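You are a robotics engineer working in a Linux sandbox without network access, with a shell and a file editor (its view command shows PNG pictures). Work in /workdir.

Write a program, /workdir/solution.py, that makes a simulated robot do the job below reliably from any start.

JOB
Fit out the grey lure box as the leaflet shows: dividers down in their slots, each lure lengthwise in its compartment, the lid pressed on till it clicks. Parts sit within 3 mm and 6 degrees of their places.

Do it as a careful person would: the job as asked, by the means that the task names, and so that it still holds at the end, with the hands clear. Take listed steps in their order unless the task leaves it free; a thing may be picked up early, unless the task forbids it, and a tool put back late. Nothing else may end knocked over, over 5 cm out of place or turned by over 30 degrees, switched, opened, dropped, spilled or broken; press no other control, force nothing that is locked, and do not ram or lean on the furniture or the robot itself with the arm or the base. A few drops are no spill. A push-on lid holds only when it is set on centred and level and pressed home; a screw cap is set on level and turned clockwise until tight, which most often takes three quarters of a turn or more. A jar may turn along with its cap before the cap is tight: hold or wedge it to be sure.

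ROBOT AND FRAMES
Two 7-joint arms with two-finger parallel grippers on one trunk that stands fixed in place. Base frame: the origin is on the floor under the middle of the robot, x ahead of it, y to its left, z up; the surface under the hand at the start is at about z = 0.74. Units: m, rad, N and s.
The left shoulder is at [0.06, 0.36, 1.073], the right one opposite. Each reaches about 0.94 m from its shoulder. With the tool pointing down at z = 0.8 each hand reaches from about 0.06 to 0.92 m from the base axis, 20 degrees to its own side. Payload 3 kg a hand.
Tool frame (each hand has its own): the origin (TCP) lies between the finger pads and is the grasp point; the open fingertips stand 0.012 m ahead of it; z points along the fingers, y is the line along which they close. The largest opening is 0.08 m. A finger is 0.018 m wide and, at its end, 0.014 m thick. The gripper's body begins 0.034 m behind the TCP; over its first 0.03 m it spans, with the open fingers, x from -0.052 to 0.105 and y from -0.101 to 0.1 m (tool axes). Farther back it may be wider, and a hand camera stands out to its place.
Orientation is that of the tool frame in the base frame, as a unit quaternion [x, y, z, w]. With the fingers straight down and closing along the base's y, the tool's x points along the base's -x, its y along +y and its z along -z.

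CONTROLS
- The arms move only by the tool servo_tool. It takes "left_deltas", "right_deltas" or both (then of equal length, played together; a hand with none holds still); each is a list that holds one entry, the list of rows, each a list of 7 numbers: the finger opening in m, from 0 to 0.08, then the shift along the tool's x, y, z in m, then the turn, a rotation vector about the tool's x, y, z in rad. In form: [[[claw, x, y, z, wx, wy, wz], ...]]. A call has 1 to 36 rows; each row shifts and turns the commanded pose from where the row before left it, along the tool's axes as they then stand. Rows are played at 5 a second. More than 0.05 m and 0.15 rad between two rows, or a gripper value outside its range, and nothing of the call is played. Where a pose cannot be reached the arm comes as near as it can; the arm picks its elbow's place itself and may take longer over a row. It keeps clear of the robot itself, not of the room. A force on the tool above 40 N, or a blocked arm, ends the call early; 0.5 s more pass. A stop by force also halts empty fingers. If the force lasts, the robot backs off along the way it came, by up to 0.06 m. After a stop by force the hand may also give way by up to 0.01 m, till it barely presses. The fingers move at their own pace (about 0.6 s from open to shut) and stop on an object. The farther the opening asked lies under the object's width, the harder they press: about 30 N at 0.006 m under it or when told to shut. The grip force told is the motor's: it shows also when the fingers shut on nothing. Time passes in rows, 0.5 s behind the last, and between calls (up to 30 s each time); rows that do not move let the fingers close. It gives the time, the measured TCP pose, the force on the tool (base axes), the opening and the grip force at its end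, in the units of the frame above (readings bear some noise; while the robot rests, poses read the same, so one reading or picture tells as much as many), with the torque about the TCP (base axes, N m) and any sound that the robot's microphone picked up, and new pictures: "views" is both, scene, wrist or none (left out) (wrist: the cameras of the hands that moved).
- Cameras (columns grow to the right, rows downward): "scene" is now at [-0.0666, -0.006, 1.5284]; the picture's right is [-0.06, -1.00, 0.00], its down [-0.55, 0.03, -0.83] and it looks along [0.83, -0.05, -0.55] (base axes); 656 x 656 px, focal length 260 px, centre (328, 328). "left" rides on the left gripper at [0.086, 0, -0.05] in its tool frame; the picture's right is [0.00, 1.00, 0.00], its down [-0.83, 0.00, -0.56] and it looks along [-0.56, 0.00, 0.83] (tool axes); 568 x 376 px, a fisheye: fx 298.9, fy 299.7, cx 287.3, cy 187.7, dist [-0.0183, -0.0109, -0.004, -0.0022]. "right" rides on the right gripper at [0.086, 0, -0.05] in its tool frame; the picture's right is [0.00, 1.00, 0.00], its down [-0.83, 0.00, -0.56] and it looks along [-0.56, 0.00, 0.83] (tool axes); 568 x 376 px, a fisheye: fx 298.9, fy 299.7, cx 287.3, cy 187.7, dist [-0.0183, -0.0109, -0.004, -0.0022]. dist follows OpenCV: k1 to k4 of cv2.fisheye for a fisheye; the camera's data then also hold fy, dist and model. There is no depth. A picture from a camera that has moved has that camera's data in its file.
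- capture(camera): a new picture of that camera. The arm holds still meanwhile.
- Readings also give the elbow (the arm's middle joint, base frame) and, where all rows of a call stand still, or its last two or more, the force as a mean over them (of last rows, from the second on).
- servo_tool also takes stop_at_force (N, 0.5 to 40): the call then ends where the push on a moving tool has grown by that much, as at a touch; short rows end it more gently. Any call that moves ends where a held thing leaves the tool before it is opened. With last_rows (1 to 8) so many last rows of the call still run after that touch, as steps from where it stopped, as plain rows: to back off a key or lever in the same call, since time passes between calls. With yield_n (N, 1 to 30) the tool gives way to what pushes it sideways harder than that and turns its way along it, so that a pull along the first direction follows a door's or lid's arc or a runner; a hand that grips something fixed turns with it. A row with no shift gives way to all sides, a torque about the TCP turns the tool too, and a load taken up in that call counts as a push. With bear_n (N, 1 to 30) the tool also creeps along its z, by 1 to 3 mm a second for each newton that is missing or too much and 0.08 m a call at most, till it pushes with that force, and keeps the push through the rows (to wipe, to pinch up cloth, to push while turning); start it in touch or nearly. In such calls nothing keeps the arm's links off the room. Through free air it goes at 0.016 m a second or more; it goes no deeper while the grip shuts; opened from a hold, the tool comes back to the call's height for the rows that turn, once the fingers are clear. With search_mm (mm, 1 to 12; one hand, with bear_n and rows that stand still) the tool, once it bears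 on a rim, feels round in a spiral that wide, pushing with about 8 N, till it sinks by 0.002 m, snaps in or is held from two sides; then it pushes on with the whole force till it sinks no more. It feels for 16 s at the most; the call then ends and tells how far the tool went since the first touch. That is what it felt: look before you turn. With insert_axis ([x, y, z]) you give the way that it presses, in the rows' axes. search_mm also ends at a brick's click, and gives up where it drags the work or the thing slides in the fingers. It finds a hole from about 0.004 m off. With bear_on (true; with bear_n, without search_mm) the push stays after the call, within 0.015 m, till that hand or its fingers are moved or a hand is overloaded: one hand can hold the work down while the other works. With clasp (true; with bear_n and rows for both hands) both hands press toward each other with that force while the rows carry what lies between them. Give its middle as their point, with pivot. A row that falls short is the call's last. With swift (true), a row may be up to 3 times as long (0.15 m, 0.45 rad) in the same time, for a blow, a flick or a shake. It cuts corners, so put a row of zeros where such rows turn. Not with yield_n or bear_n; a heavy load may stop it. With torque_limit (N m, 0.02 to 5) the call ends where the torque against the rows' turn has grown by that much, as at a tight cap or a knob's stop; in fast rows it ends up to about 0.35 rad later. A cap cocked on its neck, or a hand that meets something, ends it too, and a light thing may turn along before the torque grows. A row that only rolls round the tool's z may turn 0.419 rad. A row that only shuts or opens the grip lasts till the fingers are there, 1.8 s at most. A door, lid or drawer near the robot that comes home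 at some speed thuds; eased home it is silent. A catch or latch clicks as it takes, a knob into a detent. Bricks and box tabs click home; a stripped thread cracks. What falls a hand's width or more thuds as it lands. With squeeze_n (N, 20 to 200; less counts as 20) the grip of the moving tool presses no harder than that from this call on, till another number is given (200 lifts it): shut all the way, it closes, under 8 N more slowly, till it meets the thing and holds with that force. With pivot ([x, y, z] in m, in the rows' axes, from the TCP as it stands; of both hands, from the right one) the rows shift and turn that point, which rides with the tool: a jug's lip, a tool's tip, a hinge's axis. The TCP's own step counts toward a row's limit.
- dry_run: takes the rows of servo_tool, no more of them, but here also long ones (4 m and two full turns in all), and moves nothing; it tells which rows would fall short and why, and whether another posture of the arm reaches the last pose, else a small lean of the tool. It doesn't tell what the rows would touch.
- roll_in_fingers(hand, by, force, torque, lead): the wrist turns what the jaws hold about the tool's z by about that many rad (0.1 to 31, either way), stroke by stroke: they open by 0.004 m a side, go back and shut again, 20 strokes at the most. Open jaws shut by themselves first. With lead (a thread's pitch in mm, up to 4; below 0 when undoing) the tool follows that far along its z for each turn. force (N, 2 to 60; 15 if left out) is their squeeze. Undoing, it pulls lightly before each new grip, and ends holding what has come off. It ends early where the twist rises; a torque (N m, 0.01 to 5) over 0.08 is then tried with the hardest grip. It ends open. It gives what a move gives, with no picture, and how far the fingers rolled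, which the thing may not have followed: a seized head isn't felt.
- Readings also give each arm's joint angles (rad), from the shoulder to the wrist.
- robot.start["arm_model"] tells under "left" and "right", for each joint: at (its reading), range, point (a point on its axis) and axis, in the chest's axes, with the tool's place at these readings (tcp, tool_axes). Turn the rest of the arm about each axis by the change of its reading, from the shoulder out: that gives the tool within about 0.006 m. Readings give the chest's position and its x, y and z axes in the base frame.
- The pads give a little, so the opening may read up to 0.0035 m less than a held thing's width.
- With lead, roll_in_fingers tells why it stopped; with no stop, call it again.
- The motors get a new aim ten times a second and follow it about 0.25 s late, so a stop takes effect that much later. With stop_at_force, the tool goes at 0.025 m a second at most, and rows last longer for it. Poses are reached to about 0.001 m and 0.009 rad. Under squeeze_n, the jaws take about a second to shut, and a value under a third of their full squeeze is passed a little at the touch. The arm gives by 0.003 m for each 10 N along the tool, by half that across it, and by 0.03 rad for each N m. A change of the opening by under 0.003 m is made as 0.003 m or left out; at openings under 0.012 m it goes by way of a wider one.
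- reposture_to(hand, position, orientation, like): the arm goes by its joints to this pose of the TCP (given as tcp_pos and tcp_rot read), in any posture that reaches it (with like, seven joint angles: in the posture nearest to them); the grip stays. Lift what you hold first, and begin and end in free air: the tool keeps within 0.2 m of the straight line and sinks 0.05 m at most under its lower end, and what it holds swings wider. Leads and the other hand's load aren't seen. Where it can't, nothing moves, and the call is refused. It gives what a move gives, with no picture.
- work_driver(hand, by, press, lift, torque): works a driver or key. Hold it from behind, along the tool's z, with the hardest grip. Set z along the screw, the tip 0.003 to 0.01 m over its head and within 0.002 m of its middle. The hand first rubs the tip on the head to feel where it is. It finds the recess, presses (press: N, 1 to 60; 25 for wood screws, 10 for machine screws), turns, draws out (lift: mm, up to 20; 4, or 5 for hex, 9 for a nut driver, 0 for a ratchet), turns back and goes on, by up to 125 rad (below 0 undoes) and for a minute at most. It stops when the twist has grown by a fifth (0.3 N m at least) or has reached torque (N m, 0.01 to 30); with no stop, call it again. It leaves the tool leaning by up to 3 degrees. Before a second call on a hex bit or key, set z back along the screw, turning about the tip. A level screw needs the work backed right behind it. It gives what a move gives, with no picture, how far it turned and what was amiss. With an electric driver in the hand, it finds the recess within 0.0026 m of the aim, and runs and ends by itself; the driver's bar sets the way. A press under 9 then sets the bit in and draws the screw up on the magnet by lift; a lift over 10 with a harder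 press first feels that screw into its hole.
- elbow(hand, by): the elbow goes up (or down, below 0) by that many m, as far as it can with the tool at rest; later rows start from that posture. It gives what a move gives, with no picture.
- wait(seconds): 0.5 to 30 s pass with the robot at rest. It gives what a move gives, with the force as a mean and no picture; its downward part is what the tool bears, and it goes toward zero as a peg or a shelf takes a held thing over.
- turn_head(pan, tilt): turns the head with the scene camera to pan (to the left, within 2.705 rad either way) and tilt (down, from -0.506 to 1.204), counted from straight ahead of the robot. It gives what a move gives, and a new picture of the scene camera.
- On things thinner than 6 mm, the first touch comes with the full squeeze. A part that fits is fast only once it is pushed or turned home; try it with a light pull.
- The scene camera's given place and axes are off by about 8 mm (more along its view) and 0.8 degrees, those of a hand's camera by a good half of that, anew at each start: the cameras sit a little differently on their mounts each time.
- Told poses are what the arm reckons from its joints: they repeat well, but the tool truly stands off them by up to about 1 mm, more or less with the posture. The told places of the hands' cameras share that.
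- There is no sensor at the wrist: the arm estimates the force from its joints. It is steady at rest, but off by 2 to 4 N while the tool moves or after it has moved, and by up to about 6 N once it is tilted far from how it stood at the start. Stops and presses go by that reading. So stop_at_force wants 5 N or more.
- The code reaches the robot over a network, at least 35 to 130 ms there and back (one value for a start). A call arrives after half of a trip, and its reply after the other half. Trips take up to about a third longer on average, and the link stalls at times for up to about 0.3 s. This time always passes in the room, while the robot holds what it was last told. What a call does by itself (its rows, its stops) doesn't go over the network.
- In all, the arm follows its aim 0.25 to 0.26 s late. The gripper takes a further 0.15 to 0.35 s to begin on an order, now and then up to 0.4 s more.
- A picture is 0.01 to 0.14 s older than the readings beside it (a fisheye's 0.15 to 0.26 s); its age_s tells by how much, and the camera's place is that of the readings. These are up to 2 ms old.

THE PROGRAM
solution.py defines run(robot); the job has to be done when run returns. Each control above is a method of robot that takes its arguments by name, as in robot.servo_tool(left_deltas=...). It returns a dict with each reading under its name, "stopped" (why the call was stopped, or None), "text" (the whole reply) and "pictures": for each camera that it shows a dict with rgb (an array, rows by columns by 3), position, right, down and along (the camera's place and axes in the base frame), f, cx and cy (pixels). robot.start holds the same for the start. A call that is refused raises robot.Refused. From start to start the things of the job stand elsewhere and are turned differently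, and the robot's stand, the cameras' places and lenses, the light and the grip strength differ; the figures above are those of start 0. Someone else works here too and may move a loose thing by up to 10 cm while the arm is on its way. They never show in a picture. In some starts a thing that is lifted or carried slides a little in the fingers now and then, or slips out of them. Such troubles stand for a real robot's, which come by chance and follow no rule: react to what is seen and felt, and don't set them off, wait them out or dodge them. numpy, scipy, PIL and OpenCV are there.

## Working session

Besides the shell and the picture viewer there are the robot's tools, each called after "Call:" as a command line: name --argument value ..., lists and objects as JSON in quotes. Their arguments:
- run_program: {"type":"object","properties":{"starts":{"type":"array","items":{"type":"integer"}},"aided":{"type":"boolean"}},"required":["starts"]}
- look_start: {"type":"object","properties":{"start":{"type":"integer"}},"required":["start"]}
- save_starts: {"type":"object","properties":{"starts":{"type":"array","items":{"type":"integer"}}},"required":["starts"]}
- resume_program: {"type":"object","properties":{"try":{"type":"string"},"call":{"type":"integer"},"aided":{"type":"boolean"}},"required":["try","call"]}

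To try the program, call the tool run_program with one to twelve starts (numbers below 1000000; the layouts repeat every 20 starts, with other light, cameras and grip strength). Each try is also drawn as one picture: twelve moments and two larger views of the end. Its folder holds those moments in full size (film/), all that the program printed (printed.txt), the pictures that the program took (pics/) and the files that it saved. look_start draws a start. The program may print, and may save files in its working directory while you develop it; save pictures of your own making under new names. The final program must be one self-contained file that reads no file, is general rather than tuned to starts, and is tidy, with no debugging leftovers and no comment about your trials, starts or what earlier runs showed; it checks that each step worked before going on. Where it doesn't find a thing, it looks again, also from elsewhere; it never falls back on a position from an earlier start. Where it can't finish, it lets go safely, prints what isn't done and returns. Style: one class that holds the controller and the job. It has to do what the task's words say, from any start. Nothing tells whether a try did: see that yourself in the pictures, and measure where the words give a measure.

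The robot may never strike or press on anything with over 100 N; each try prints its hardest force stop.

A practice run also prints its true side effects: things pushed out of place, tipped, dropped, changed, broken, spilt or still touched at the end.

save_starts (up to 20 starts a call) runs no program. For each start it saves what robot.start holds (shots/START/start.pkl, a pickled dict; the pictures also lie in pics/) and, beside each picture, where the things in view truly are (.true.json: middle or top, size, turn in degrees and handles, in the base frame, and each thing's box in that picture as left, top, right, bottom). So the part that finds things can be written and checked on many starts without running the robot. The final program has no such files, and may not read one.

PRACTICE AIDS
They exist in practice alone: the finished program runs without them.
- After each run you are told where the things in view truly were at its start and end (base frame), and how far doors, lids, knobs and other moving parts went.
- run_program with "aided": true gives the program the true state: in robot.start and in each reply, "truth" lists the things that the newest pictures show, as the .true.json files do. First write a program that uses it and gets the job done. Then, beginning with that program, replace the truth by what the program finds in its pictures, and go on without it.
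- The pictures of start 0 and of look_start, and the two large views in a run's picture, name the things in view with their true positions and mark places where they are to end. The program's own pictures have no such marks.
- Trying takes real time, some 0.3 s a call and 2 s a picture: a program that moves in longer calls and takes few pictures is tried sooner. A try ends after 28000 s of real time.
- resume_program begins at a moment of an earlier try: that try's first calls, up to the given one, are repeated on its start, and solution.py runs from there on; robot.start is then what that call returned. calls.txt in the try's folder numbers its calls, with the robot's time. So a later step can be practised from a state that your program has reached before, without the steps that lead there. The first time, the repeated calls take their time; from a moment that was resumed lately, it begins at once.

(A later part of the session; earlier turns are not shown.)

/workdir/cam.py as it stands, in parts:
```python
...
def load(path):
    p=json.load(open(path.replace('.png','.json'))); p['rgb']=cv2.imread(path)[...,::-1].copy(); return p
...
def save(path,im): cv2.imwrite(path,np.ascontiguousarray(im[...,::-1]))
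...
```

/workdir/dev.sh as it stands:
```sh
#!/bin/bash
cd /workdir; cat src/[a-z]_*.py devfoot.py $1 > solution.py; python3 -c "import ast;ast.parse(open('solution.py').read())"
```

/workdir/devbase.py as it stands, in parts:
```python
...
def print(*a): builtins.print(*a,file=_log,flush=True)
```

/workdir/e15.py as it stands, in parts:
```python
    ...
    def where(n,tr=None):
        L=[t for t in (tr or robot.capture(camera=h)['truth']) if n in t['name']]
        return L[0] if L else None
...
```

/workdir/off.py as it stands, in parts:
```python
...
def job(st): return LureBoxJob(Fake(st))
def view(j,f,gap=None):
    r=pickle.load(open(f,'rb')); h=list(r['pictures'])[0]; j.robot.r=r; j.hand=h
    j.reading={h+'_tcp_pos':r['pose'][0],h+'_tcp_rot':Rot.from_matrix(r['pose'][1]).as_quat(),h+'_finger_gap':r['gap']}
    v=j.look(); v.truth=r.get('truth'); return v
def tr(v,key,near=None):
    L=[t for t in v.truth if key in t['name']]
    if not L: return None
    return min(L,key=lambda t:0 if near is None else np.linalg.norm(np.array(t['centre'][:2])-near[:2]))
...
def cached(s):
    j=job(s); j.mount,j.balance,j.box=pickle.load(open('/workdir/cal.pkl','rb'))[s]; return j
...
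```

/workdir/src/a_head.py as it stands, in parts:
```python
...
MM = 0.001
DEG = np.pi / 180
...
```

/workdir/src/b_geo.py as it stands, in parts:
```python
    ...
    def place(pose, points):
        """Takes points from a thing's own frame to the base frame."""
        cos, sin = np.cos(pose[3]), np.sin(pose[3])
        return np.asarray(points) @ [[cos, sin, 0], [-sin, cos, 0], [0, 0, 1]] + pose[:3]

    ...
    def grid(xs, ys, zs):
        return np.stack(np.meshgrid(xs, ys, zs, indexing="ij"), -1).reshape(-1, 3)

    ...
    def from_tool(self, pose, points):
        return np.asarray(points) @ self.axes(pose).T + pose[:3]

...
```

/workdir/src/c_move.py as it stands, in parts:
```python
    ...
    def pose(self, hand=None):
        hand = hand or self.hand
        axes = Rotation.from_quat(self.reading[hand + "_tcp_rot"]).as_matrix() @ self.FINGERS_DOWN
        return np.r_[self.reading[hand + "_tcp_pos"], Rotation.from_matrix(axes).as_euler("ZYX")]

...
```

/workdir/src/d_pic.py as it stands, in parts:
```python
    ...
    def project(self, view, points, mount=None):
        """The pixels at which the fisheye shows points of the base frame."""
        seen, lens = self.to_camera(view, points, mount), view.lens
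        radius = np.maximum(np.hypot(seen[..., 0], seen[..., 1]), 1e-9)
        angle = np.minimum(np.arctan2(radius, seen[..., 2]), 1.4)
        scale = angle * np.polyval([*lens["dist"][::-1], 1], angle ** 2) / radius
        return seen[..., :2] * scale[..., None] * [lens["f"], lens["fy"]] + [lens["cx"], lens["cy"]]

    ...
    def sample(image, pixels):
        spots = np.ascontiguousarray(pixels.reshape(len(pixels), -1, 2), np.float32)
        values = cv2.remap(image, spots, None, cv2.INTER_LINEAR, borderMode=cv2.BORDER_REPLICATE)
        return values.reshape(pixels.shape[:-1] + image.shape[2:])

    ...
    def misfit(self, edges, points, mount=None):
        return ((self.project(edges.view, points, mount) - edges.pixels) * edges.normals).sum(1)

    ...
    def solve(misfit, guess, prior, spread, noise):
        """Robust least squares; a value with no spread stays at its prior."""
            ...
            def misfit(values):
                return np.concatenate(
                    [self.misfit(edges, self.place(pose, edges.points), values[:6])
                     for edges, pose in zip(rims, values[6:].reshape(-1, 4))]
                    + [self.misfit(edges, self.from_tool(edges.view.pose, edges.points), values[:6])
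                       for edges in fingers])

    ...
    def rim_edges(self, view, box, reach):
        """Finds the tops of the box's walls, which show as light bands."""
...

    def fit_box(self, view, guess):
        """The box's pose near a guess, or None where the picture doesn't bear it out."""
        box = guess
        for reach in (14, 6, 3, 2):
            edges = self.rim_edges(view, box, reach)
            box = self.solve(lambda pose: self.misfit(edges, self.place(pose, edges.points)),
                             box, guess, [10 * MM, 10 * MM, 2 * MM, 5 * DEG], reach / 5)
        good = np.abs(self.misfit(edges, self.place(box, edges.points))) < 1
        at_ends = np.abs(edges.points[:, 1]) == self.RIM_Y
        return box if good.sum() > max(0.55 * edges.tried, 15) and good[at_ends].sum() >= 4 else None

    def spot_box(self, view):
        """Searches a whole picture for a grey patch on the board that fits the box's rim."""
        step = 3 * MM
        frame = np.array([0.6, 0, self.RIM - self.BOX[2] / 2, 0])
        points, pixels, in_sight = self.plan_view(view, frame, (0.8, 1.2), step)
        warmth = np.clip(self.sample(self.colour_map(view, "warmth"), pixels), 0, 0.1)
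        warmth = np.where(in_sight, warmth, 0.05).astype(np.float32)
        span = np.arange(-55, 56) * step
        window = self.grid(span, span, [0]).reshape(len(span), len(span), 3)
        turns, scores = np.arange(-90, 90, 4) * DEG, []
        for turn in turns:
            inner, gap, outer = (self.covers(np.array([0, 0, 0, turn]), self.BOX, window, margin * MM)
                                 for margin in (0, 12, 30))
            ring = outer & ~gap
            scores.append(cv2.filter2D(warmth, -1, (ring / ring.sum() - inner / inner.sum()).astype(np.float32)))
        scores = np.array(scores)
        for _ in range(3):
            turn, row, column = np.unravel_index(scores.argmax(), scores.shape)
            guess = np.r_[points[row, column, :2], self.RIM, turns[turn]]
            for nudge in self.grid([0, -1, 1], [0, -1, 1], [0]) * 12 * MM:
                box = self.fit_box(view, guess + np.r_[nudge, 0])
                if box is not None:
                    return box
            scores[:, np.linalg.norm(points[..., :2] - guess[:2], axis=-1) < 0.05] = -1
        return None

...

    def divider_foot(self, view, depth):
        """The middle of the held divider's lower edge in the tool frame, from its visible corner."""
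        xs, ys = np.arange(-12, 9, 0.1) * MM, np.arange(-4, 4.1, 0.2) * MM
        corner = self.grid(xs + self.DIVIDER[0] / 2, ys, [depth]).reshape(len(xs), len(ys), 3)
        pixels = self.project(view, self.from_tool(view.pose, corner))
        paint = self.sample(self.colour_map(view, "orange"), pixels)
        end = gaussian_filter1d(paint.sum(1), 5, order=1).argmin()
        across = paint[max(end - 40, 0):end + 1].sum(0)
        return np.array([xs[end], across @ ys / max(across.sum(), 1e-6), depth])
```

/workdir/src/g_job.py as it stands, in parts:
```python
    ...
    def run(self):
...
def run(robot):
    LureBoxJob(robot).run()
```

```bash
cd /workdir && head -70 runs/019_start0/log.txt | cut -c1-230
```

```text
> survey () t 0.0 left
 > find_box () t 4.8 left
  - see_box (v5) = None [624.4 -50.6 787.4] yaw 0.13 TRUE est-true [-0.6 -0.6 -0.6] rel.b
 < find_box  = v5 
 - spot_board (v5) = [ 45.    0.1 754.    0.1] 
< survey  = True 
> set_divider ((-44.5, -35.3)) t 13.9 left
  > find_box () t 19.5 right
   - see_box (v10) = None [624.7 -50.5 787.9] yaw 0.35 TRUE est-true [-0.3 -0.5 -0.1] rel.b
  < find_box  = v10 
 - find (divider) = [ -68.1 -290.8  771.5   -0.3] 
 - pick_up (divider, [ -68.1 -290.8  771.5   -0.3]) = [ -67.3 -290.1  771.5   -0.9] gap 0.0020
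 - see_box (v13) = None [623.6 -49.9 789.2] yaw 0.44 TRUE est-true [-1.4  0.1  1.2] rel.b
 - divider_foot (v13, 0.0285) = [-3.4 -0.2 28.5] TRUE est-true [2.7 0.2 0.4] rel.box [-45. -36.] yaw -89.0 tilt 1 z [0.798, 0.827]
! set_divider the divider slid in the fingers
> let_go () t 41.5 right
 - lower (0.7855, 8) = True at [ -65.7 -290.1  794.6   -0.9   -0.7    0.2] F [1.9, -0.5, -1.3] 
> find_box () t 51.4 right
< find_box  = v14 
> set_divider ((-44.5, -35.3)) t 54.0 right
 - find (divider) = [ -69.8 -163.9  771.5    3.4] 
 - pick_up (divider, [ -69.8 -163.9  771.5    3.4]) = [ -68.5 -163.9  771.5    1. ] gap 0.0020
 - see_box (v17) = None [623.9 -49.6 789.2] yaw 0.44 TRUE est-true [-1.1  0.4  1.2] rel.b
 - divider_foot (v17, 0.0279) = [-3.  -0.2 27.9] TRUE est-true [ 2.5  0.  -0.1] rel.box [-43. -36.] yaw -90.0 tilt 0 z [0.797, 0.826]
! set_divider the divider slid in the fingers
> let_go () t 66.6 right
 - lower (0.7849, 8) = False at [ -66.1 -165.2  784.7    1.1   -0.1    0.3] F [1.8, -0.3, 0.9] 
> find_box () t 76.0 right
< find_box  = v18 
> set_divider ((-44.5, -35.3)) t 78.2 right
 - find (divider) = [ -67.2 -207.1  771.5   -0.3] 
 - pick_up (divider, [ -67.2 -207.1  771.5   -0.3]) = [ -66.4 -206.9  771.5   -0.3] gap 0.0020
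 - see_box (v21) = None [623.8 -49.7 789.1] yaw 0.57 TRUE est-true [-1.2  0.3  1.1] rel.b
 - divider_foot (v21, 0.0278) = [-2.1 -0.2 27.8] TRUE est-true [2.6 0.3 0.4] rel.box [-45. -36.] yaw -90.0 tilt 0 z [0.798, 0.827]
 - see_box (v22) = None [623.4 -49.5 789.2] yaw 0.54 TRUE est-true [-1.6  0.5  1.2] rel.b
 - divider_foot (v22, 0.0278) = [-2.1 -0.2 27.8] TRUE est-true [ 2.  -0.3  0.5] rel.box [-48. -35.] yaw -89.0 tilt 0 z [0.794, 0.823]
 - lower (0.782, 6) = True at [-46.4 -35.9 815.9   0.8   0.    0. ] F [2.0, 1.1, -2.2] 
 - see_box (v23) = None [623.1 -49.5 789.2] yaw 0.43 TRUE est-true [-1.9  0.5  1.2] rel.b
 - divider_foot (v23, 0.0278) = [-2.1 -0.2 27.8] TRUE est-true [ 1.8 -0.  -0.4] rel.box [-48. -36.] yaw -90.0 tilt 0 z [0.798, 0.827]
 - see_box (v24) = None [623.3 -49.8 789.6] yaw 0.52 TRUE est-true [-1.7  0.2  1.6] rel.b
 - divider_foot (v24, 0.0278) = [-2.1 -0.2 27.8] TRUE est-true [ 2.4 -0.3  0.3] rel.box [-48. -34.] yaw -90.0 tilt 0 z [0.793, 0.823]
 - lower (0.7824, 6) = True at [-45.9 -34.3 815.7   0.8   0.    0. ] F [1.6, -0.2, -1.0] 
 - see_box (v25) = None [623.6 -49.7 789.1] yaw 0.39 TRUE est-true [-1.4  0.3  1.1] rel.b
 - divider_foot (v25, 0.0278) = [-2.1 -0.3 27.8] TRUE est-true [ 2.2 -0.5 -0.2] rel.box [-48. -34.] yaw -89.0 tilt 0 z [0.797, 0.827]
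 - see_box (v26) = None [623.7 -49.5 789.1] yaw 0.42 TRUE est-true [-1.3  0.5  1.1] rel.b
 - divider_foot (v26, 0.0278) = [-2.1 -0.2 27.8] TRUE est-true [ 2.6 -0.7  0. ] rel.box [-48. -35.] yaw -90.0 tilt 0 z [0.794, 0.824]
 - lower (0.7819, 6) = True at [-46.4 -36.1 815.8   0.3   0.    0. ] F [1.8, 0.0, -0.9] 
 - see_box (v27) = None [623.6 -49.5 789.3] yaw 0.49 TRUE est-true [-1.4  0.5  1.3] rel.b
 - divider_foot (v27, 0.0278) = [-2.1 -0.3 27.8] TRUE est-true [2.3 0.1 0.1] rel.box [-48. -36.] yaw -90.0 tilt 0 z [0.797, 0.827]
 - see_box (v28) = None [623.6 -49.7 789.2] yaw 0.53 TRUE est-true [-1.4  0.3  1.2] rel.b
 - divider_foot (v28, 0.0278) = [-2.1 -0.2 27.8] TRUE est-true [ 2.5 -0.9  0.2] rel.box [-47. -35.] yaw -90.0 tilt 0 z [0.795, 0.824]
 - lower (0.782, 6) = True at [-45.8 -34.9 816.    0.8   0.    0. ] F [1.7, 1.5, 0.2] 
 - see_box (v29) = None [623.6 -49.5 789.1] yaw 0.40 TRUE est-true [-1.4  0.5  1.1] rel.b
 - divider_foot (v29, 0.0278) = [-2.1 -0.3 27.8] TRUE est-true [ 2.7  0.2 -0.5] rel.box [-48. -35.] yaw -89.0 tilt 0 z [0.797, 0.826]
 - lower (0.7819, 6) = True at [-45.7 -34.9 815.7   0.3   0.    0. ] F [0.8, 1.0, -0.1] 
 - see_box (v30) = None [623.5 -49.2 789.3] yaw 0.46 TRUE est-true [-1.5  0.8  1.3] rel.b
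 - divider_foot (v30, 0.0278) = [-2.1 -0.3 27.8] TRUE est-true [3.1 0.5 0. ] rel.box [-48. -35.] yaw -90.0 tilt 0 z [0.797, 0.827]
 - see_box (v31) = None [623.1 -49.8 789.4] yaw 0.50 TRUE est-true [-1.9  0.2  1.4] rel.b
 - divider_foot (v31, 0.0278) = [-2.1 -0.2 27.8] TRUE est-true [ 2.8 -1.   0.3] rel.box [-48. -35.] yaw -90.0 tilt 0 z [0.794, 0.824]
 - lower (0.7822, 6) = True at [-45.4 -35.7 815.7   0.3   0.    0. ] F [1.0, 0.5, 0.3] 
 - see_box (v32) = None [623.5 -49.3 789.1] yaw 0.46 TRUE est-true [-1.5  0.7  1.1] rel.b
 - divider_foot (v32, 0.0278) = [-2.1 -0.3 27.8] TRUE est-true [ 2.9  0.3 -0.3] rel.box [-48. -36.] yaw -90.0 tilt 0 z [0.797, 0.827]
 - see_box (v33) = None [623.7 -49.6 789.1] yaw 0.40 TRUE est-true [-1.3  0.4  1.1] rel.b
 - divider_foot (v33, 0.0278) = [-2.1 -0.3 27.8] TRUE est-true [ 2.1 -0.5  0.5] rel.box [-48. -34.] yaw -89.0 tilt 0 z [0.795, 0.824]
 - lower (0.7819, 6) = True at [-47.6 -35.8 815.9   0.2   0.    0. ] F [1.6, -0.9, -1.0] 
 - see_box (v34) = None [623.5 -49.6 789.1] yaw 0.38 TRUE est-true [-1.5  0.4  1.1] rel.b
 - divider_foot (v34, 0.0278) = [-2.1 -0.3 27.8] TRUE est-true [ 2.2 -0.4 -0.6] rel.box [-49. -35.] yaw -90.0 tilt 1 z [0.797, 0.826]
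 - see_box (v35) = None [623.7 -49.8 789.2] yaw 0.34 TRUE est-true [-1.3  0.2  1.2] rel.b
 - divider_foot (v35, 0.0278) = [-2.1 -0.3 27.8] TRUE est-true [ 2.4 -0.5  0.5] rel.box [-49. -34.] yaw -90.0 tilt 1 z [0.795, 0.824]
 - lower (0.782, 6) = True at [-47.3 -34.5 815.7   0.2   0.    0. ] F [2.5, 0.8, -0.5] 
```

```bash
cd /workdir && cat >> off.py <<'E'
def rview(run,n):
    r=pickle.load(open(f'/workdir/runs/{run}/v{n}.pkl','rb')); j=job(int(run.split('start')[1]))
    for k,x in r['state'].items(): setattr(j,k,x)
    return j,view(j,f'/workdir/runs/{run}/v{n}.pkl')
def crop(v,c,half,zoom,gain=1):
    M=np.array([[zoom,0,zoom*(half-c[0])],[0,zoom,zoom*(half-c[1])]],float); return np.clip(cv2.warpAffine(v.rgb*gain,M,(2*half*zoom,)*2,flags=cv2.INTER_CUBIC),0,255).astype(np.uint8),M
def dots(im,M,px,col=(0,255,255),r=1):
    for p in px@M[:,:2].T+M[:,2]: cv2.circle(im,(int(round(p[0])),int(round(p[1]))),r,col,-1)
E
cat > t18.py <<'E'
from off import *
j,v=rview('019_start0',21)
c=j.project(v,j.from_tool(v.pose,[[0.02,0,0.028]]))[0]
im,M=crop(v,c+[0,20],50,8,1.5)
dots(im,M,j.project(v,j.from_tool(v.pose,j.grid([0.02],[-0.0015,0.0015],np.arange(-1,28.1,1)*MM))),r=2)
j2,v2=rview('019_start0',12); t=tr(v2,'orange',np.array([0.558,-0.257])); 
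c=j.project(v2,np.array([[0.558,-0.257,0.775]]))[0]; im2,M=crop(v2,c,50,8,1.5)
full=cv2.resize(np.clip(v.rgb*1.3,0,255).astype(np.uint8),(1600,1059),interpolation=cv2.INTER_CUBIC); k=1600/568
b=np.array([0.625,-0.05,0.788,0]); e=j.rim_edges(v,b,3); M=np.array([[k,0,k/2-.5],[0,k,k/2-.5]])
dots(full,M,j.project(v,j.place(b,e.points)),r=2); dots(full,M,e.pixels,(255,0,0),r=2)
save('v/o.png',np.vstack([np.hstack([im,im2]),full[250:]]))
E
python3 t18.py
```

```text
(no output)
```

View /workdir/v/o.png

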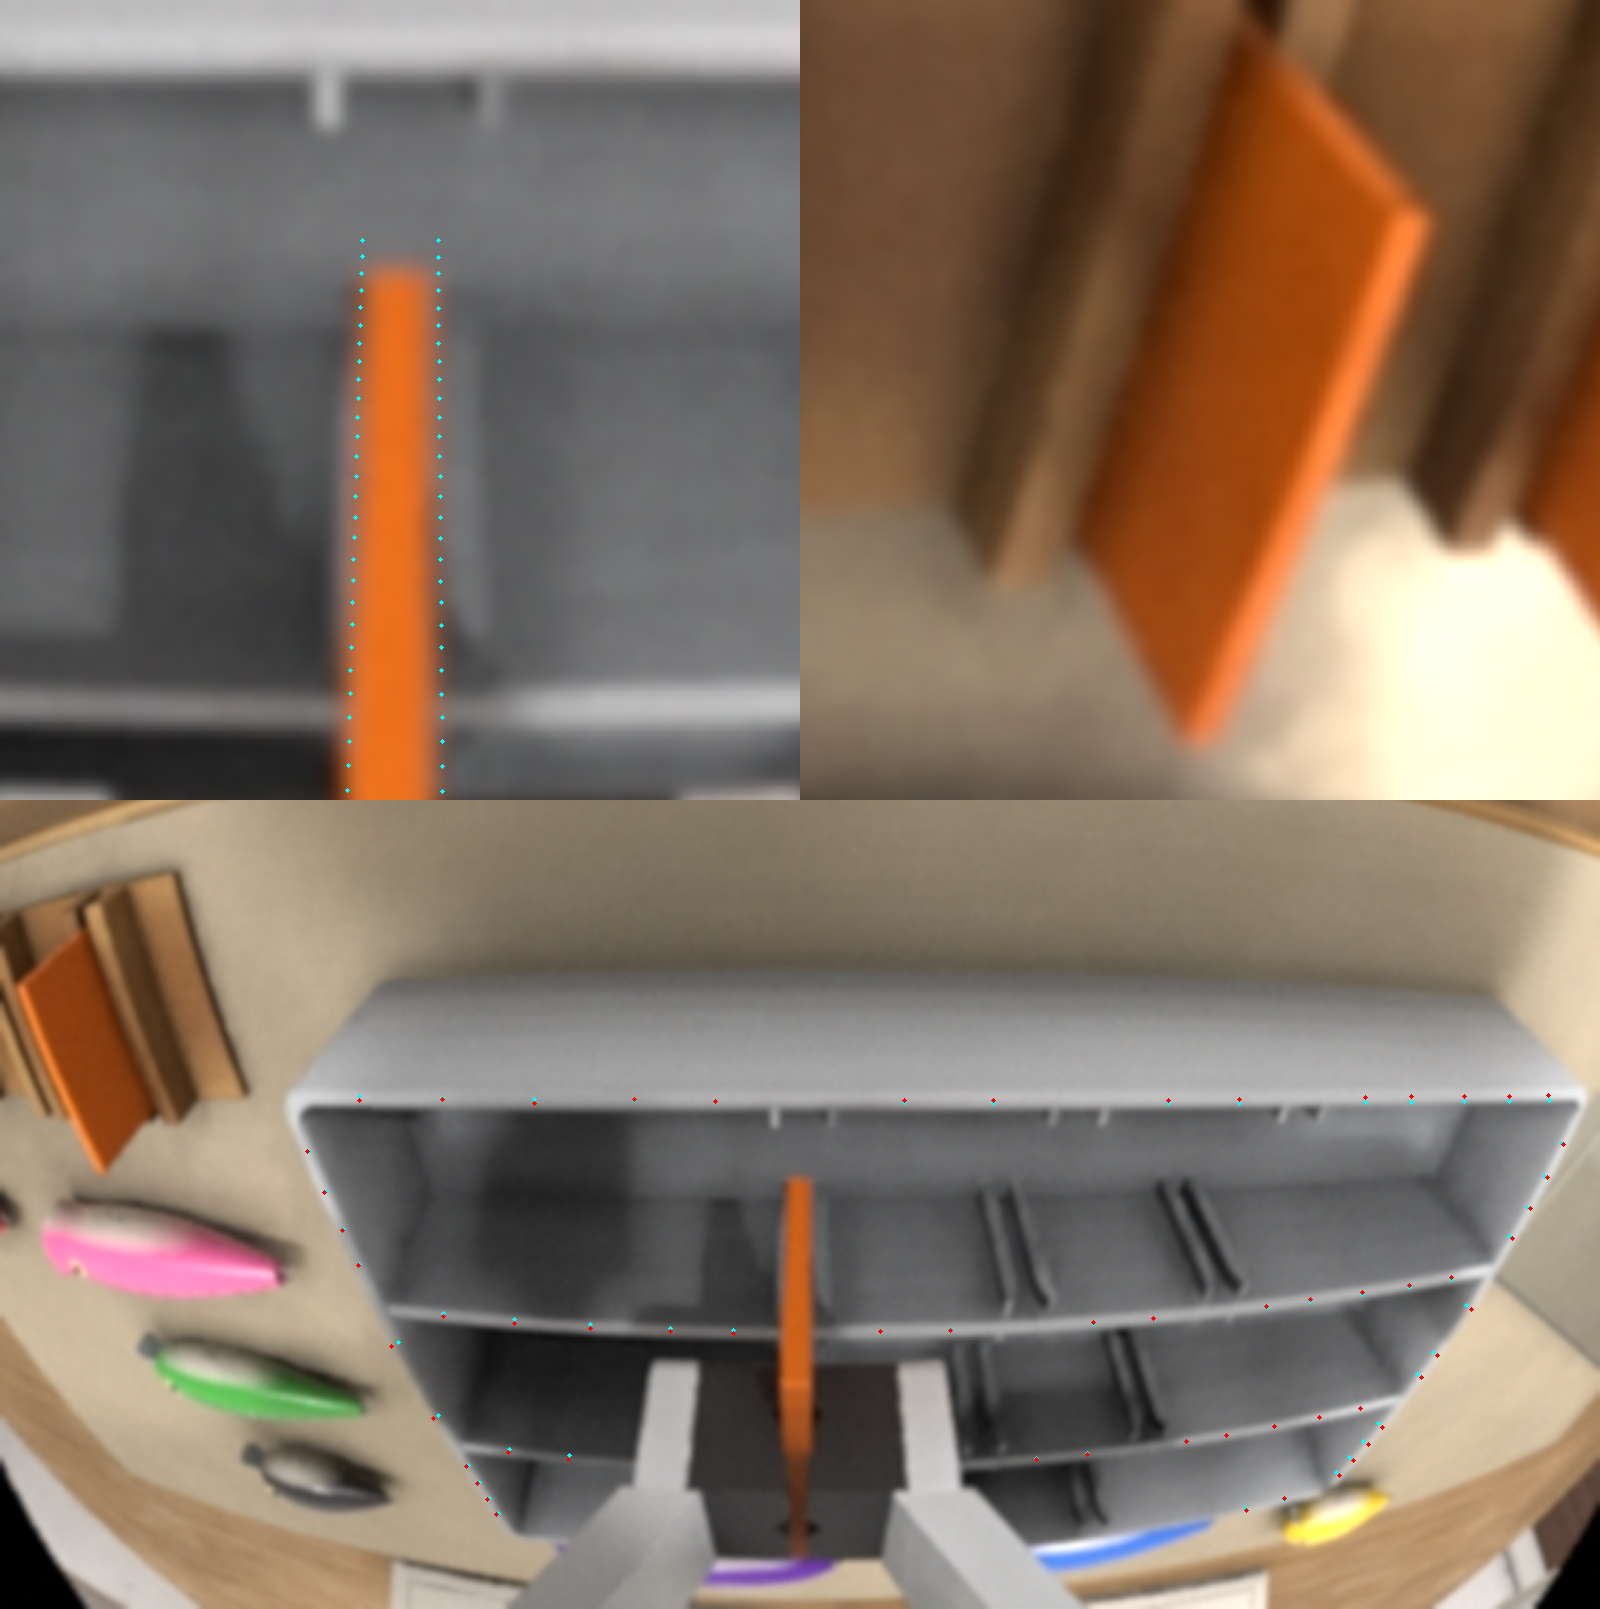

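```bash
cd /workdir && python3 - <<'E'
d=open('src/d_pic.py').read()
d=d.replace('''    def fit_box(self, view, guess):''','''    def fit_box(self, view, guess, lift=0.0):''').replace('[10 * MM, 10 * MM, 2 * MM, 5 * DEG], reach / 5)','[10 * MM, 10 * MM, lift, 5 * DEG], reach / 5)')
d=d.replace('self.fit_box(view, guess + np.r_[nudge, 0])','self.fit_box(view, guess + np.r_[nudge, 0], 2 * MM)')
d=d[:d.index('    def divider_foot')]+'''    def divider_foot(self, view, depth):
        """The middle of the held divider's lower edge in the tool frame, from its rounded corner."""
        xs, ys = np.arange(-12, 9, 0.1) * MM, np.arange(-4, 4.1, 0.2) * MM
        corner = self.grid(xs + self.DIVIDER[0] / 2 - 0 * MM, ys, [depth]).reshape(len(xs), len(ys), 3)
        colour = self.sample(view.rgb, self.project(view, self.from_tool(view.pose, corner)))
        paint = np.maximum(colour[..., 0] - colour[..., 2], 0)
        end = gaussian_filter1d(paint.max(1), 5, order=1).argmin()
        across = (paint[max(end - 40, 0):end + 1] ** 2).sum(0)
        return np.array([xs[end], across @ ys / max(across.sum(), 1e-6), depth])

'''
open('src/d_pic.py','w').write(d)
E
cat > t19.py <<'E'
from off import *
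A=[]
for s in (0,1,2,5,10,14):
    j=cached(s)
    for k in range(4):
        vs=view(j,f'runs/006_start{s}/div{k}_shut.pkl'); depth=vs.pose[2]-0.757
        v=view(j,f'runs/006_start{s}/div{k}_over.pkl'); t=tr(v,'orange',v.pose); b=tr(v,'grey')
        box=j.fit_box(v,j.box); f=j.divider_foot(v,depth); F=j.from_tool(v.pose,f)
        e1=(F-t['centre'])[:2]*1000; e2=(box[:2]-b['centre'][:2])*1000
        print(s,k,v.hand[0],'foot',f*1000,'foot err',e1,'box err',e2,np.degrees(box[3]).round(2),'rel',e1-e2); 
        if (s,k)!=(2,1): A.append(np.r_[e1,e2,e1-e2,f[:2]*1000])
print(np.mean(A,0),np.std(A,0))
E
python3 t19.py
```

```text
0 0 r foot [-1.7  -0.14 27.9 ] foot err [ 1.81 -0.06] box err [-1.38 -1.35] 0.34 rel [3.19 1.3 ]Traceback (most recent call last):
  File "/workdir/t19.py", line 9, in <module>
    e1=(F-t['centre'])[:2]*1000; e2=(box[:2]-b['centre'][:2])*1000
                                     ~~~^^^^
TypeError: 'NoneType' object is not subscriptable
```

```bash
cd /workdir && sed -i 's/box=j.fit_box(v,j.box);/box=j.fit_box(v,j.box,0.002);/; s/e2=(box\[:2\]-b\[.centre.\]\[:2\])\*1000/e2=(box[:2]-b["centre"][:2])*1000; dz=box[2]*1000-788/; s/np.degrees(box\[3\]).round(2),/np.degrees(box[3]).round(2),round(dz,1),/; s/f\[:2\]\*1000\])/f[:2]*1000,dz])/' t19.py && python3 t19.py
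```

```text
0 0 r foot [-1.7  -0.14 27.9 ] foot err [ 1.81 -0.06] box err [-1.58 -0.37] 0.39 0.5 rel [3.39 0.31]
0 1 r foot [-2.7   0.54 28.4 ] foot err [1.42 0.07] box err [-1.71  0.08] 0.26 1.3 rel [ 3.12 -0.01]
0 2 r foot [-3.   -0.16 28.5 ] foot err [ 1.91 -0.98] box err [-1.38 -0.8 ] 0.37 1.4 rel [ 3.29 -0.18]
0 3 r foot [-2.5 -0.1 27.9] foot err [ 1.46 -0.61] box err [-1.95 -0.11] 0.24 1.3 rel [ 3.4 -0.5]
1 0 l foot [-2.8  -0.13 27.7 ] foot err [2.76 0.69] box err [-0.94  0.45] -0.05 0.9 rel [3.7  0.24]
1 1 l foot [-3.   -0.11 27.4 ] foot err [2.7  0.34] box err [-0.78  0.33] 0.03 1.0 rel [3.48 0.01]
1 2 l foot [-2.8  -0.12 27.2 ] foot err [2.15 0.43] box err [-0.2 -0.2] -0.07 1.2 rel [2.35 0.63]
1 3 r foot [-1.7  -0.29 29.1 ] foot err [ 1.54 -0.43] box err [-0.44  0.72] 0.02 0.9 rel [ 1.98 -1.15]
2 0 r foot [-2.6  -0.06 28.  ] foot err [ 2.5  -0.08] box err [-1.17  0.28] -0.3 1.1 rel [ 3.67 -0.36]
2 1 r foot [-0.    0.08 27.8 ] foot err [-0.4   0.46] box err [-0.48  0.04] -0.13 1.8 rel [0.08 0.42]
2 2 r foot [-2.7  -0.06 28.  ] foot err [2.2  0.13] box err [-0.58 -0.37] -0.09 1.5 rel [2.78 0.5 ]
2 3 r foot [-3.6  -0.03 28.1 ] foot err [ 2.6  -0.85] box err [-0.26 -0.25] -0.01 1.2 rel [ 2.86 -0.6 ]
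5 0 l foot [-2.9   0.46 28.3 ] foot err [3.4  0.45] box err [-0.64  0.75] 0.14 0.8 rel [ 4.04 -0.29]
5 1 l foot [-3.7   0.43 27.5 ] foot err [2.6  0.73] box err [-0.93  0.54] 0.1 1.0 rel [3.53 0.19]
5 2 l foot [-3.4   0.24 27.7 ] foot err [2.5  0.44] box err [-0.15 -0.3 ] -0.02 1.0 rel [2.65 0.73]
5 3 r foot [-1.6  -0.26 28.5 ] foot err [3.26 0.48] box err [0.2  1.27] -0.29 1.4 rel [ 3.05 -0.79]
10 0 l foot [-3.5 -0.1 28.5] foot err [ 3.69 -0.28] box err [-0.41 -0.49] 0.37 1.2 rel [4.09 0.21]
10 1 l foot [-3.7  -0.11 27.4 ] foot err [ 3.09 -0.1 ] box err [ 0.27 -0.64] 0.4 1.1 rel [2.82 0.54]
10 2 l foot [-4.2  -0.04 27.7 ] foot err [3.29 0.64] box err [0.48 0.12] 0.32 1.2 rel [2.81 0.52]
10 3 r foot [-1.5  -0.05 27.8 ] foot err [1.16 0.7 ] box err [-1.    0.49] 0.18 0.1 rel [2.15 0.21]
14 0 l foot [-2.3   0.46 28.  ] foot err [1.59 1.07] box err [-1.39  1.07] 0.06 0.1 rel [2.98 0.01]
14 1 r foot [-2.1  -0.14 30.  ] foot err [ 2.1  -0.88] box err [-0.85  0.17] -0.15 0.9 rel [ 2.95 -1.05]
14 2 r foot [-1.8  -0.16 28.2 ] foot err [ 2.1 -0.2] box err [-0.82 -0.31] -0.12 0.6 rel [2.92 0.11]
14 3 r foot [-1.8  -0.14 27.8 ] foot err [2.   0.12] box err [-0.22  0.44] 0.15 0.9 rel [ 2.22 -0.32]
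[ 2.34  0.08 -0.71  0.13  3.05 -0.05 -2.68 -0.    0.99] [0.68 0.55 0.63 0.53 0.56 0.51 0.76 0.24 0.37]
```

```bash
cd /workdir && cat > t20.py <<'E'
from off import *
R={}
for s in (0,1,2,5,10,14):
    j=cached(s)
    for f in ['cal_left0','cal_left1','cal_left2','cal_right1','cal_right2','cal_right3','cal_right4','div0_over','div1_over','div2_over','div3_over','full','green0_done','red0_over']:
        v=view(j,f'runs/006_start{s}/{f}.pkl'); b=j.box
        e=j.rim_edges(v,b,5); P=j.place(b,e.points); m=j.misfit(e,P)
        end=np.abs(e.points[:,1])==j.RIM_Y; d=np.where(end[:,None],[0,1e-3,0],[1e-3,0,0]); sc=j.misfit(e,P+d)-m
        mm=-m/sc
        row=[]
        for x in (-j.RIM_X,-j.RIB_X,j.RIB_X,j.RIM_X): k=(e.points[:,0]==x); row.append(np.median(mm[k]) if k.sum()>2 else np.nan)
        for y in (-j.RIM_Y,j.RIM_Y): k=(e.points[:,1]==y); row.append(np.median(mm[k]) if k.sum()>2 else np.nan)
        R.setdefault(f,[]).append(row)
import warnings; warnings.simplefilter('ignore')
for f,r in R.items(): print(f.ljust(12),np.nanmean(r,0),np.nanstd(r,0))
E
python3 t20.py
```

```text
cal_left0    [-0.66 -0.55 -0.65 -0.57  0.02 -0.7 ] [0.49 0.57 0.6  0.84 0.75 0.55]
cal_left1    [-0.23 -0.18 -0.09 -0.05 -0.19  0.42] [0.43 0.49 0.6  0.69 0.7  0.27]
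cal_left2    [-0.46 -0.66 -0.79 -0.92 -0.28 -0.14] [0.41 0.5  0.7  0.72 1.05 0.57]
cal_right1   [-0.7  -0.33 -0.35 -0.41 -0.14 -0.09] [0.52 0.57 0.6  0.83 0.33 0.4 ]
cal_right2   [-0.93 -1.11 -1.04 -1.35  0.46  0.69] [0.34 0.41 0.64 0.54 0.67 0.78]
cal_right3   [-0.65 -0.21 -0.32 -0.33 -0.08  0.73] [0.56 0.52 0.63 0.85 0.4  0.92]
cal_right4   [-0.75 -0.12  0.06 -0.01  0.83  0.96] [0.58 0.54 0.57 0.73 0.39 1.  ]
div0_over    [  nan -0.75 -0.6   0.19 -0.73  1.63] [ nan 0.43 0.62 0.84 0.88 0.49]
div1_over    [ 0.09  0.33  1.04  2.54 -1.59  1.9 ] [0.48 0.51 0.59 1.01 0.64 0.69]
div2_over    [ 0.78  1.41  2.07  4.67 -2.59  1.06] [0.69 0.75 0.83 0.84 1.19 0.17]
div3_over    [ 0.1   0.46  0.99  3.63 -0.66  2.19] [0.77 1.01 1.34 0.88 0.56 0.94]
full         [-0.43 -0.1  -0.06  0.15 -0.56 -0.25] [0.62 0.63 0.68 0.78 0.9  0.66]
green0_done  [-1.52 -0.74 -0.55 -0.11 -3.02 -0.45] [0.9  0.73 0.66 0.76 0.78 0.82]
red0_over    [-0.81  0.63  0.95  1.99   nan  0.73] [0.25 0.52 0.75 1.02  nan 1.56]
```

```bash
cd /workdir && cat > t21.py <<'E'
from off import *
def fit(j,view,guess,lift,power,z=0):
    box=guess=guess+[0,0,z,0]; cam=j.from_tool(view.pose,j.mount[view.hand][:3])
    for reach in (14,6,3,2):
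        e=j.rim_edges(view,box,reach); d=cam-j.place(box,e.points); w=(d[:,2]/np.linalg.norm(d,axis=1)); w=(w/w.max())**power
        box=j.solve(lambda p:w*j.misfit(e,j.place(p,e.points)),box,guess,[.01,.01,lift,5*DEG],reach/5)
    return box,(np.abs(j.misfit(e,j.place(box,e.points))*w)<1).sum()/e.tried
D=[]
for s in (0,1,2,5,10,14):
    j=cached(s)
    for k in range(4):
        if (s,k)==(2,1): continue
        vs=view(j,f'runs/006_start{s}/div{k}_shut.pkl'); depth=vs.pose[2]-0.757
        v=view(j,f'runs/006_start{s}/div{k}_over.pkl'); t=tr(v,'orange',v.pose); b=tr(v,'grey')
        D.append((j,v,k,(j.from_tool(v.pose,j.divider_foot(v,depth))-t['centre'])[:2]*1000,np.array(b['centre'][:2])))
for lift,power,z in ((.002,0,0),(.002,2,0),(0,0,.001),(0,2,0),(0,2,.0006),(0,2,.001),(0,4,.0006),(.0003,2,.0006)):
    A=[]
    for j,v,k,e1,b in D:
        box,sh=fit(j,v,j.box,lift,power,z); sl=np.array([(44.5,0),(0,0),(-44.5,35.3),(-44.5,-35.3)][k])*MM
        e2=(j.place(box,[*sl,0])[:2]-b-sl)*1000; A.append([k,*(e1-e2),np.degrees(box[3]),sh])
    A=np.array(A); print(lift,power,z,'mean',A.mean(0)[1:],'std',A.std(0)[1:],'min share',A[:,4].min().round(2),'by slot',[A[A[:,0]==k,1:3].mean(0).round(1).tolist() for k in range(4)])
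E
python3 t21.py
```

```text
0.002 0 0 mean [ 3.06 -0.04  0.08  0.86] std [0.58 0.52 0.21 0.08] min share 0.73 by slot [[3.6, -0.1], [3.2, -0.1], [2.8, 0.4], [2.6, -0.5]]
0.002 2 0 mean [ 2.98 -0.05  0.08  0.93] std [0.6  0.55 0.21 0.05] min share 0.85 by slot [[3.6, -0.1], [3.0, -0.0], [2.8, 0.5], [2.4, -0.5]]
0 0 0.001 mean [ 3.03 -0.12  0.09  0.82] std [0.56 0.59 0.2  0.1 ] min share 0.57 by slot [[3.7, -0.0], [3.2, -0.1], [2.7, 0.2], [2.6, -0.6]]
0 2 0 mean [ 2.36 -0.07  0.09  0.81] std [0.76 0.92 0.2  0.1 ] min share 0.61 by slot [[3.4, 0.0], [2.6, 0.0], [1.9, -0.5], [1.7, 0.2]]
0 2 0.0006 mean [ 2.75 -0.08  0.08  0.92] std [0.64 0.43 0.21 0.06] min share 0.8 by slot [[3.6, -0.1], [2.9, 0.1], [2.4, 0.1], [2.2, -0.4]]
0 2 0.001 mean [ 3.   -0.11  0.08  0.93] std [0.57 0.54 0.21 0.05] min share 0.83 by slot [[3.7, -0.1], [3.1, -0.1], [2.7, 0.4], [2.5, -0.6]]
0 4 0.0006 mean [ 2.76 -0.11  0.07  0.92] std [0.64 0.42 0.22 0.06] min share 0.79 by slot [[3.6, -0.1], [2.9, -0.1], [2.4, 0.1], [2.2, -0.4]]
0.0003 2 0.0006 mean [ 2.89 -0.07  0.08  0.93] std [0.61 0.49 0.21 0.05] min share 0.82 by slot [[3.6, -0.1], [3.0, -0.0], [2.6, 0.3], [2.3, -0.5]]
```

```bash
cd /workdir && python3 - <<'E'
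d=open('src/d_pic.py').read()
d=d.replace('''    def fit_box(self, view, guess, lift=0.0):''','''    def fit_box(self, view, guess):''').replace('[10 * MM, 10 * MM, lift, 5 * DEG], reach / 5)','[10 * MM, 10 * MM, 2 * MM, 5 * DEG], reach / 5)')
d=d.replace('self.fit_box(view, guess + np.r_[nudge, 0], 2 * MM)','self.fit_box(view, guess + np.r_[nudge, 0])')
d=d.replace('xs + self.DIVIDER[0] / 2 - 0 * MM','xs + self.DIVIDER_CORNER').replace('np.arange(-12, 9, 0.1) * MM','np.arange(-10, 10, 0.1) * MM')
open('src/d_pic.py','w').write(d)
a=open('src/a_head.py').read()
a=a.replace('''    LID =''','''    DIVIDER_CORNER = 16.8 * MM
    LID =''')
open('src/a_head.py','w').write(a)
E
./dev.sh
```

```text
(no output)
```

Call:
run_program --starts '[0]' --aided true

```text
start 0: the program ran to its end; ended at 295 s after 209 calls; force stops 0; side effects: none; picture: runs/020_start0/film.png
truly, at the start (base frame, m): orange divider middle [0.558, -0.215, 0.771], turned -90.0 degrees; orange divider middle [0.558, -0.257, 0.771], turned -90.0 degrees; orange divider middle [0.558, -0.299, 0.771], turned -90.0 degrees; orange divider middle [0.558, -0.341, 0.771], turned -90.0 degrees; green minnow lure middle [0.68, -0.245, 0.762], turned -76.0 degrees; blue minnow lure middle [0.755, 0.01, 0.762], turned -76.0 degrees; pink popper lure middle [0.625, -0.245, 0.763], turned -88.0 degrees; purple pencil lure middle [0.755, -0.12, 0.762], turned -76.0 degrees; red crankbait lure middle [0.625, -0.355, 0.763], turned -81.0 degrees; yellow crankbait lure middle [0.775, 0.12, 0.763], turned -81.0 degrees; black crankbait lure middle [0.735, -0.245, 0.763], turned -81.0 degrees; clear lid middle [0.625, 0.223, 0.767], turned 61.0 degrees; grey lure box middle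 [0.625, -0.05, 0.771], turned -90.0 degrees; lure packing board middle [0.67, -0.05, 0.753], turned -90.0 degrees
truly, at the end (base frame, m): orange divider middle [0.625, -0.05, 0.772], turned -90.0 degrees; orange divider middle [0.67, -0.05, 0.772], turned -90.0 degrees; orange divider middle [0.582, -0.086, 0.772], turned -90.0 degrees; orange divider middle [0.581, -0.015, 0.772], turned -90.0 degrees; green minnow lure middle [0.67, 0.002, 0.766], turned -102.0 degrees; blue minnow lure middle [0.755, 0.01, 0.762], turned -79.0 degrees; pink popper lure middle [0.718, 0.079, 0.763], turned -88.0 degrees; purple pencil lure middle [0.755, -0.12, 0.762], turned -78.0 degrees; red crankbait lure middle [0.625, -0.355, 0.763], turned -83.0 degrees; yellow crankbait lure middle [0.775, 0.12, 0.763], turned -83.0 degrees; black crankbait lure middle [0.735, -0.245, 0.763], turned -83.0 degrees; clear lid middle [0.625, 0.223, 0.767], turned 61.0 degrees
Trouble: the pink is not where it was last seen
Trouble: the box is not where it was last seen
Trouble: stopped in row 9 (right hand): the held thing left the tool; the commanded pose is now the measured one
Not done: pink lure, centring the pink lure, red lure, centring the red lure, black lure, centring the black lure, purple lure, centring the purple lure, blue lure, centring the blue lure, yellow lure, centring the yellow lure, lid
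```

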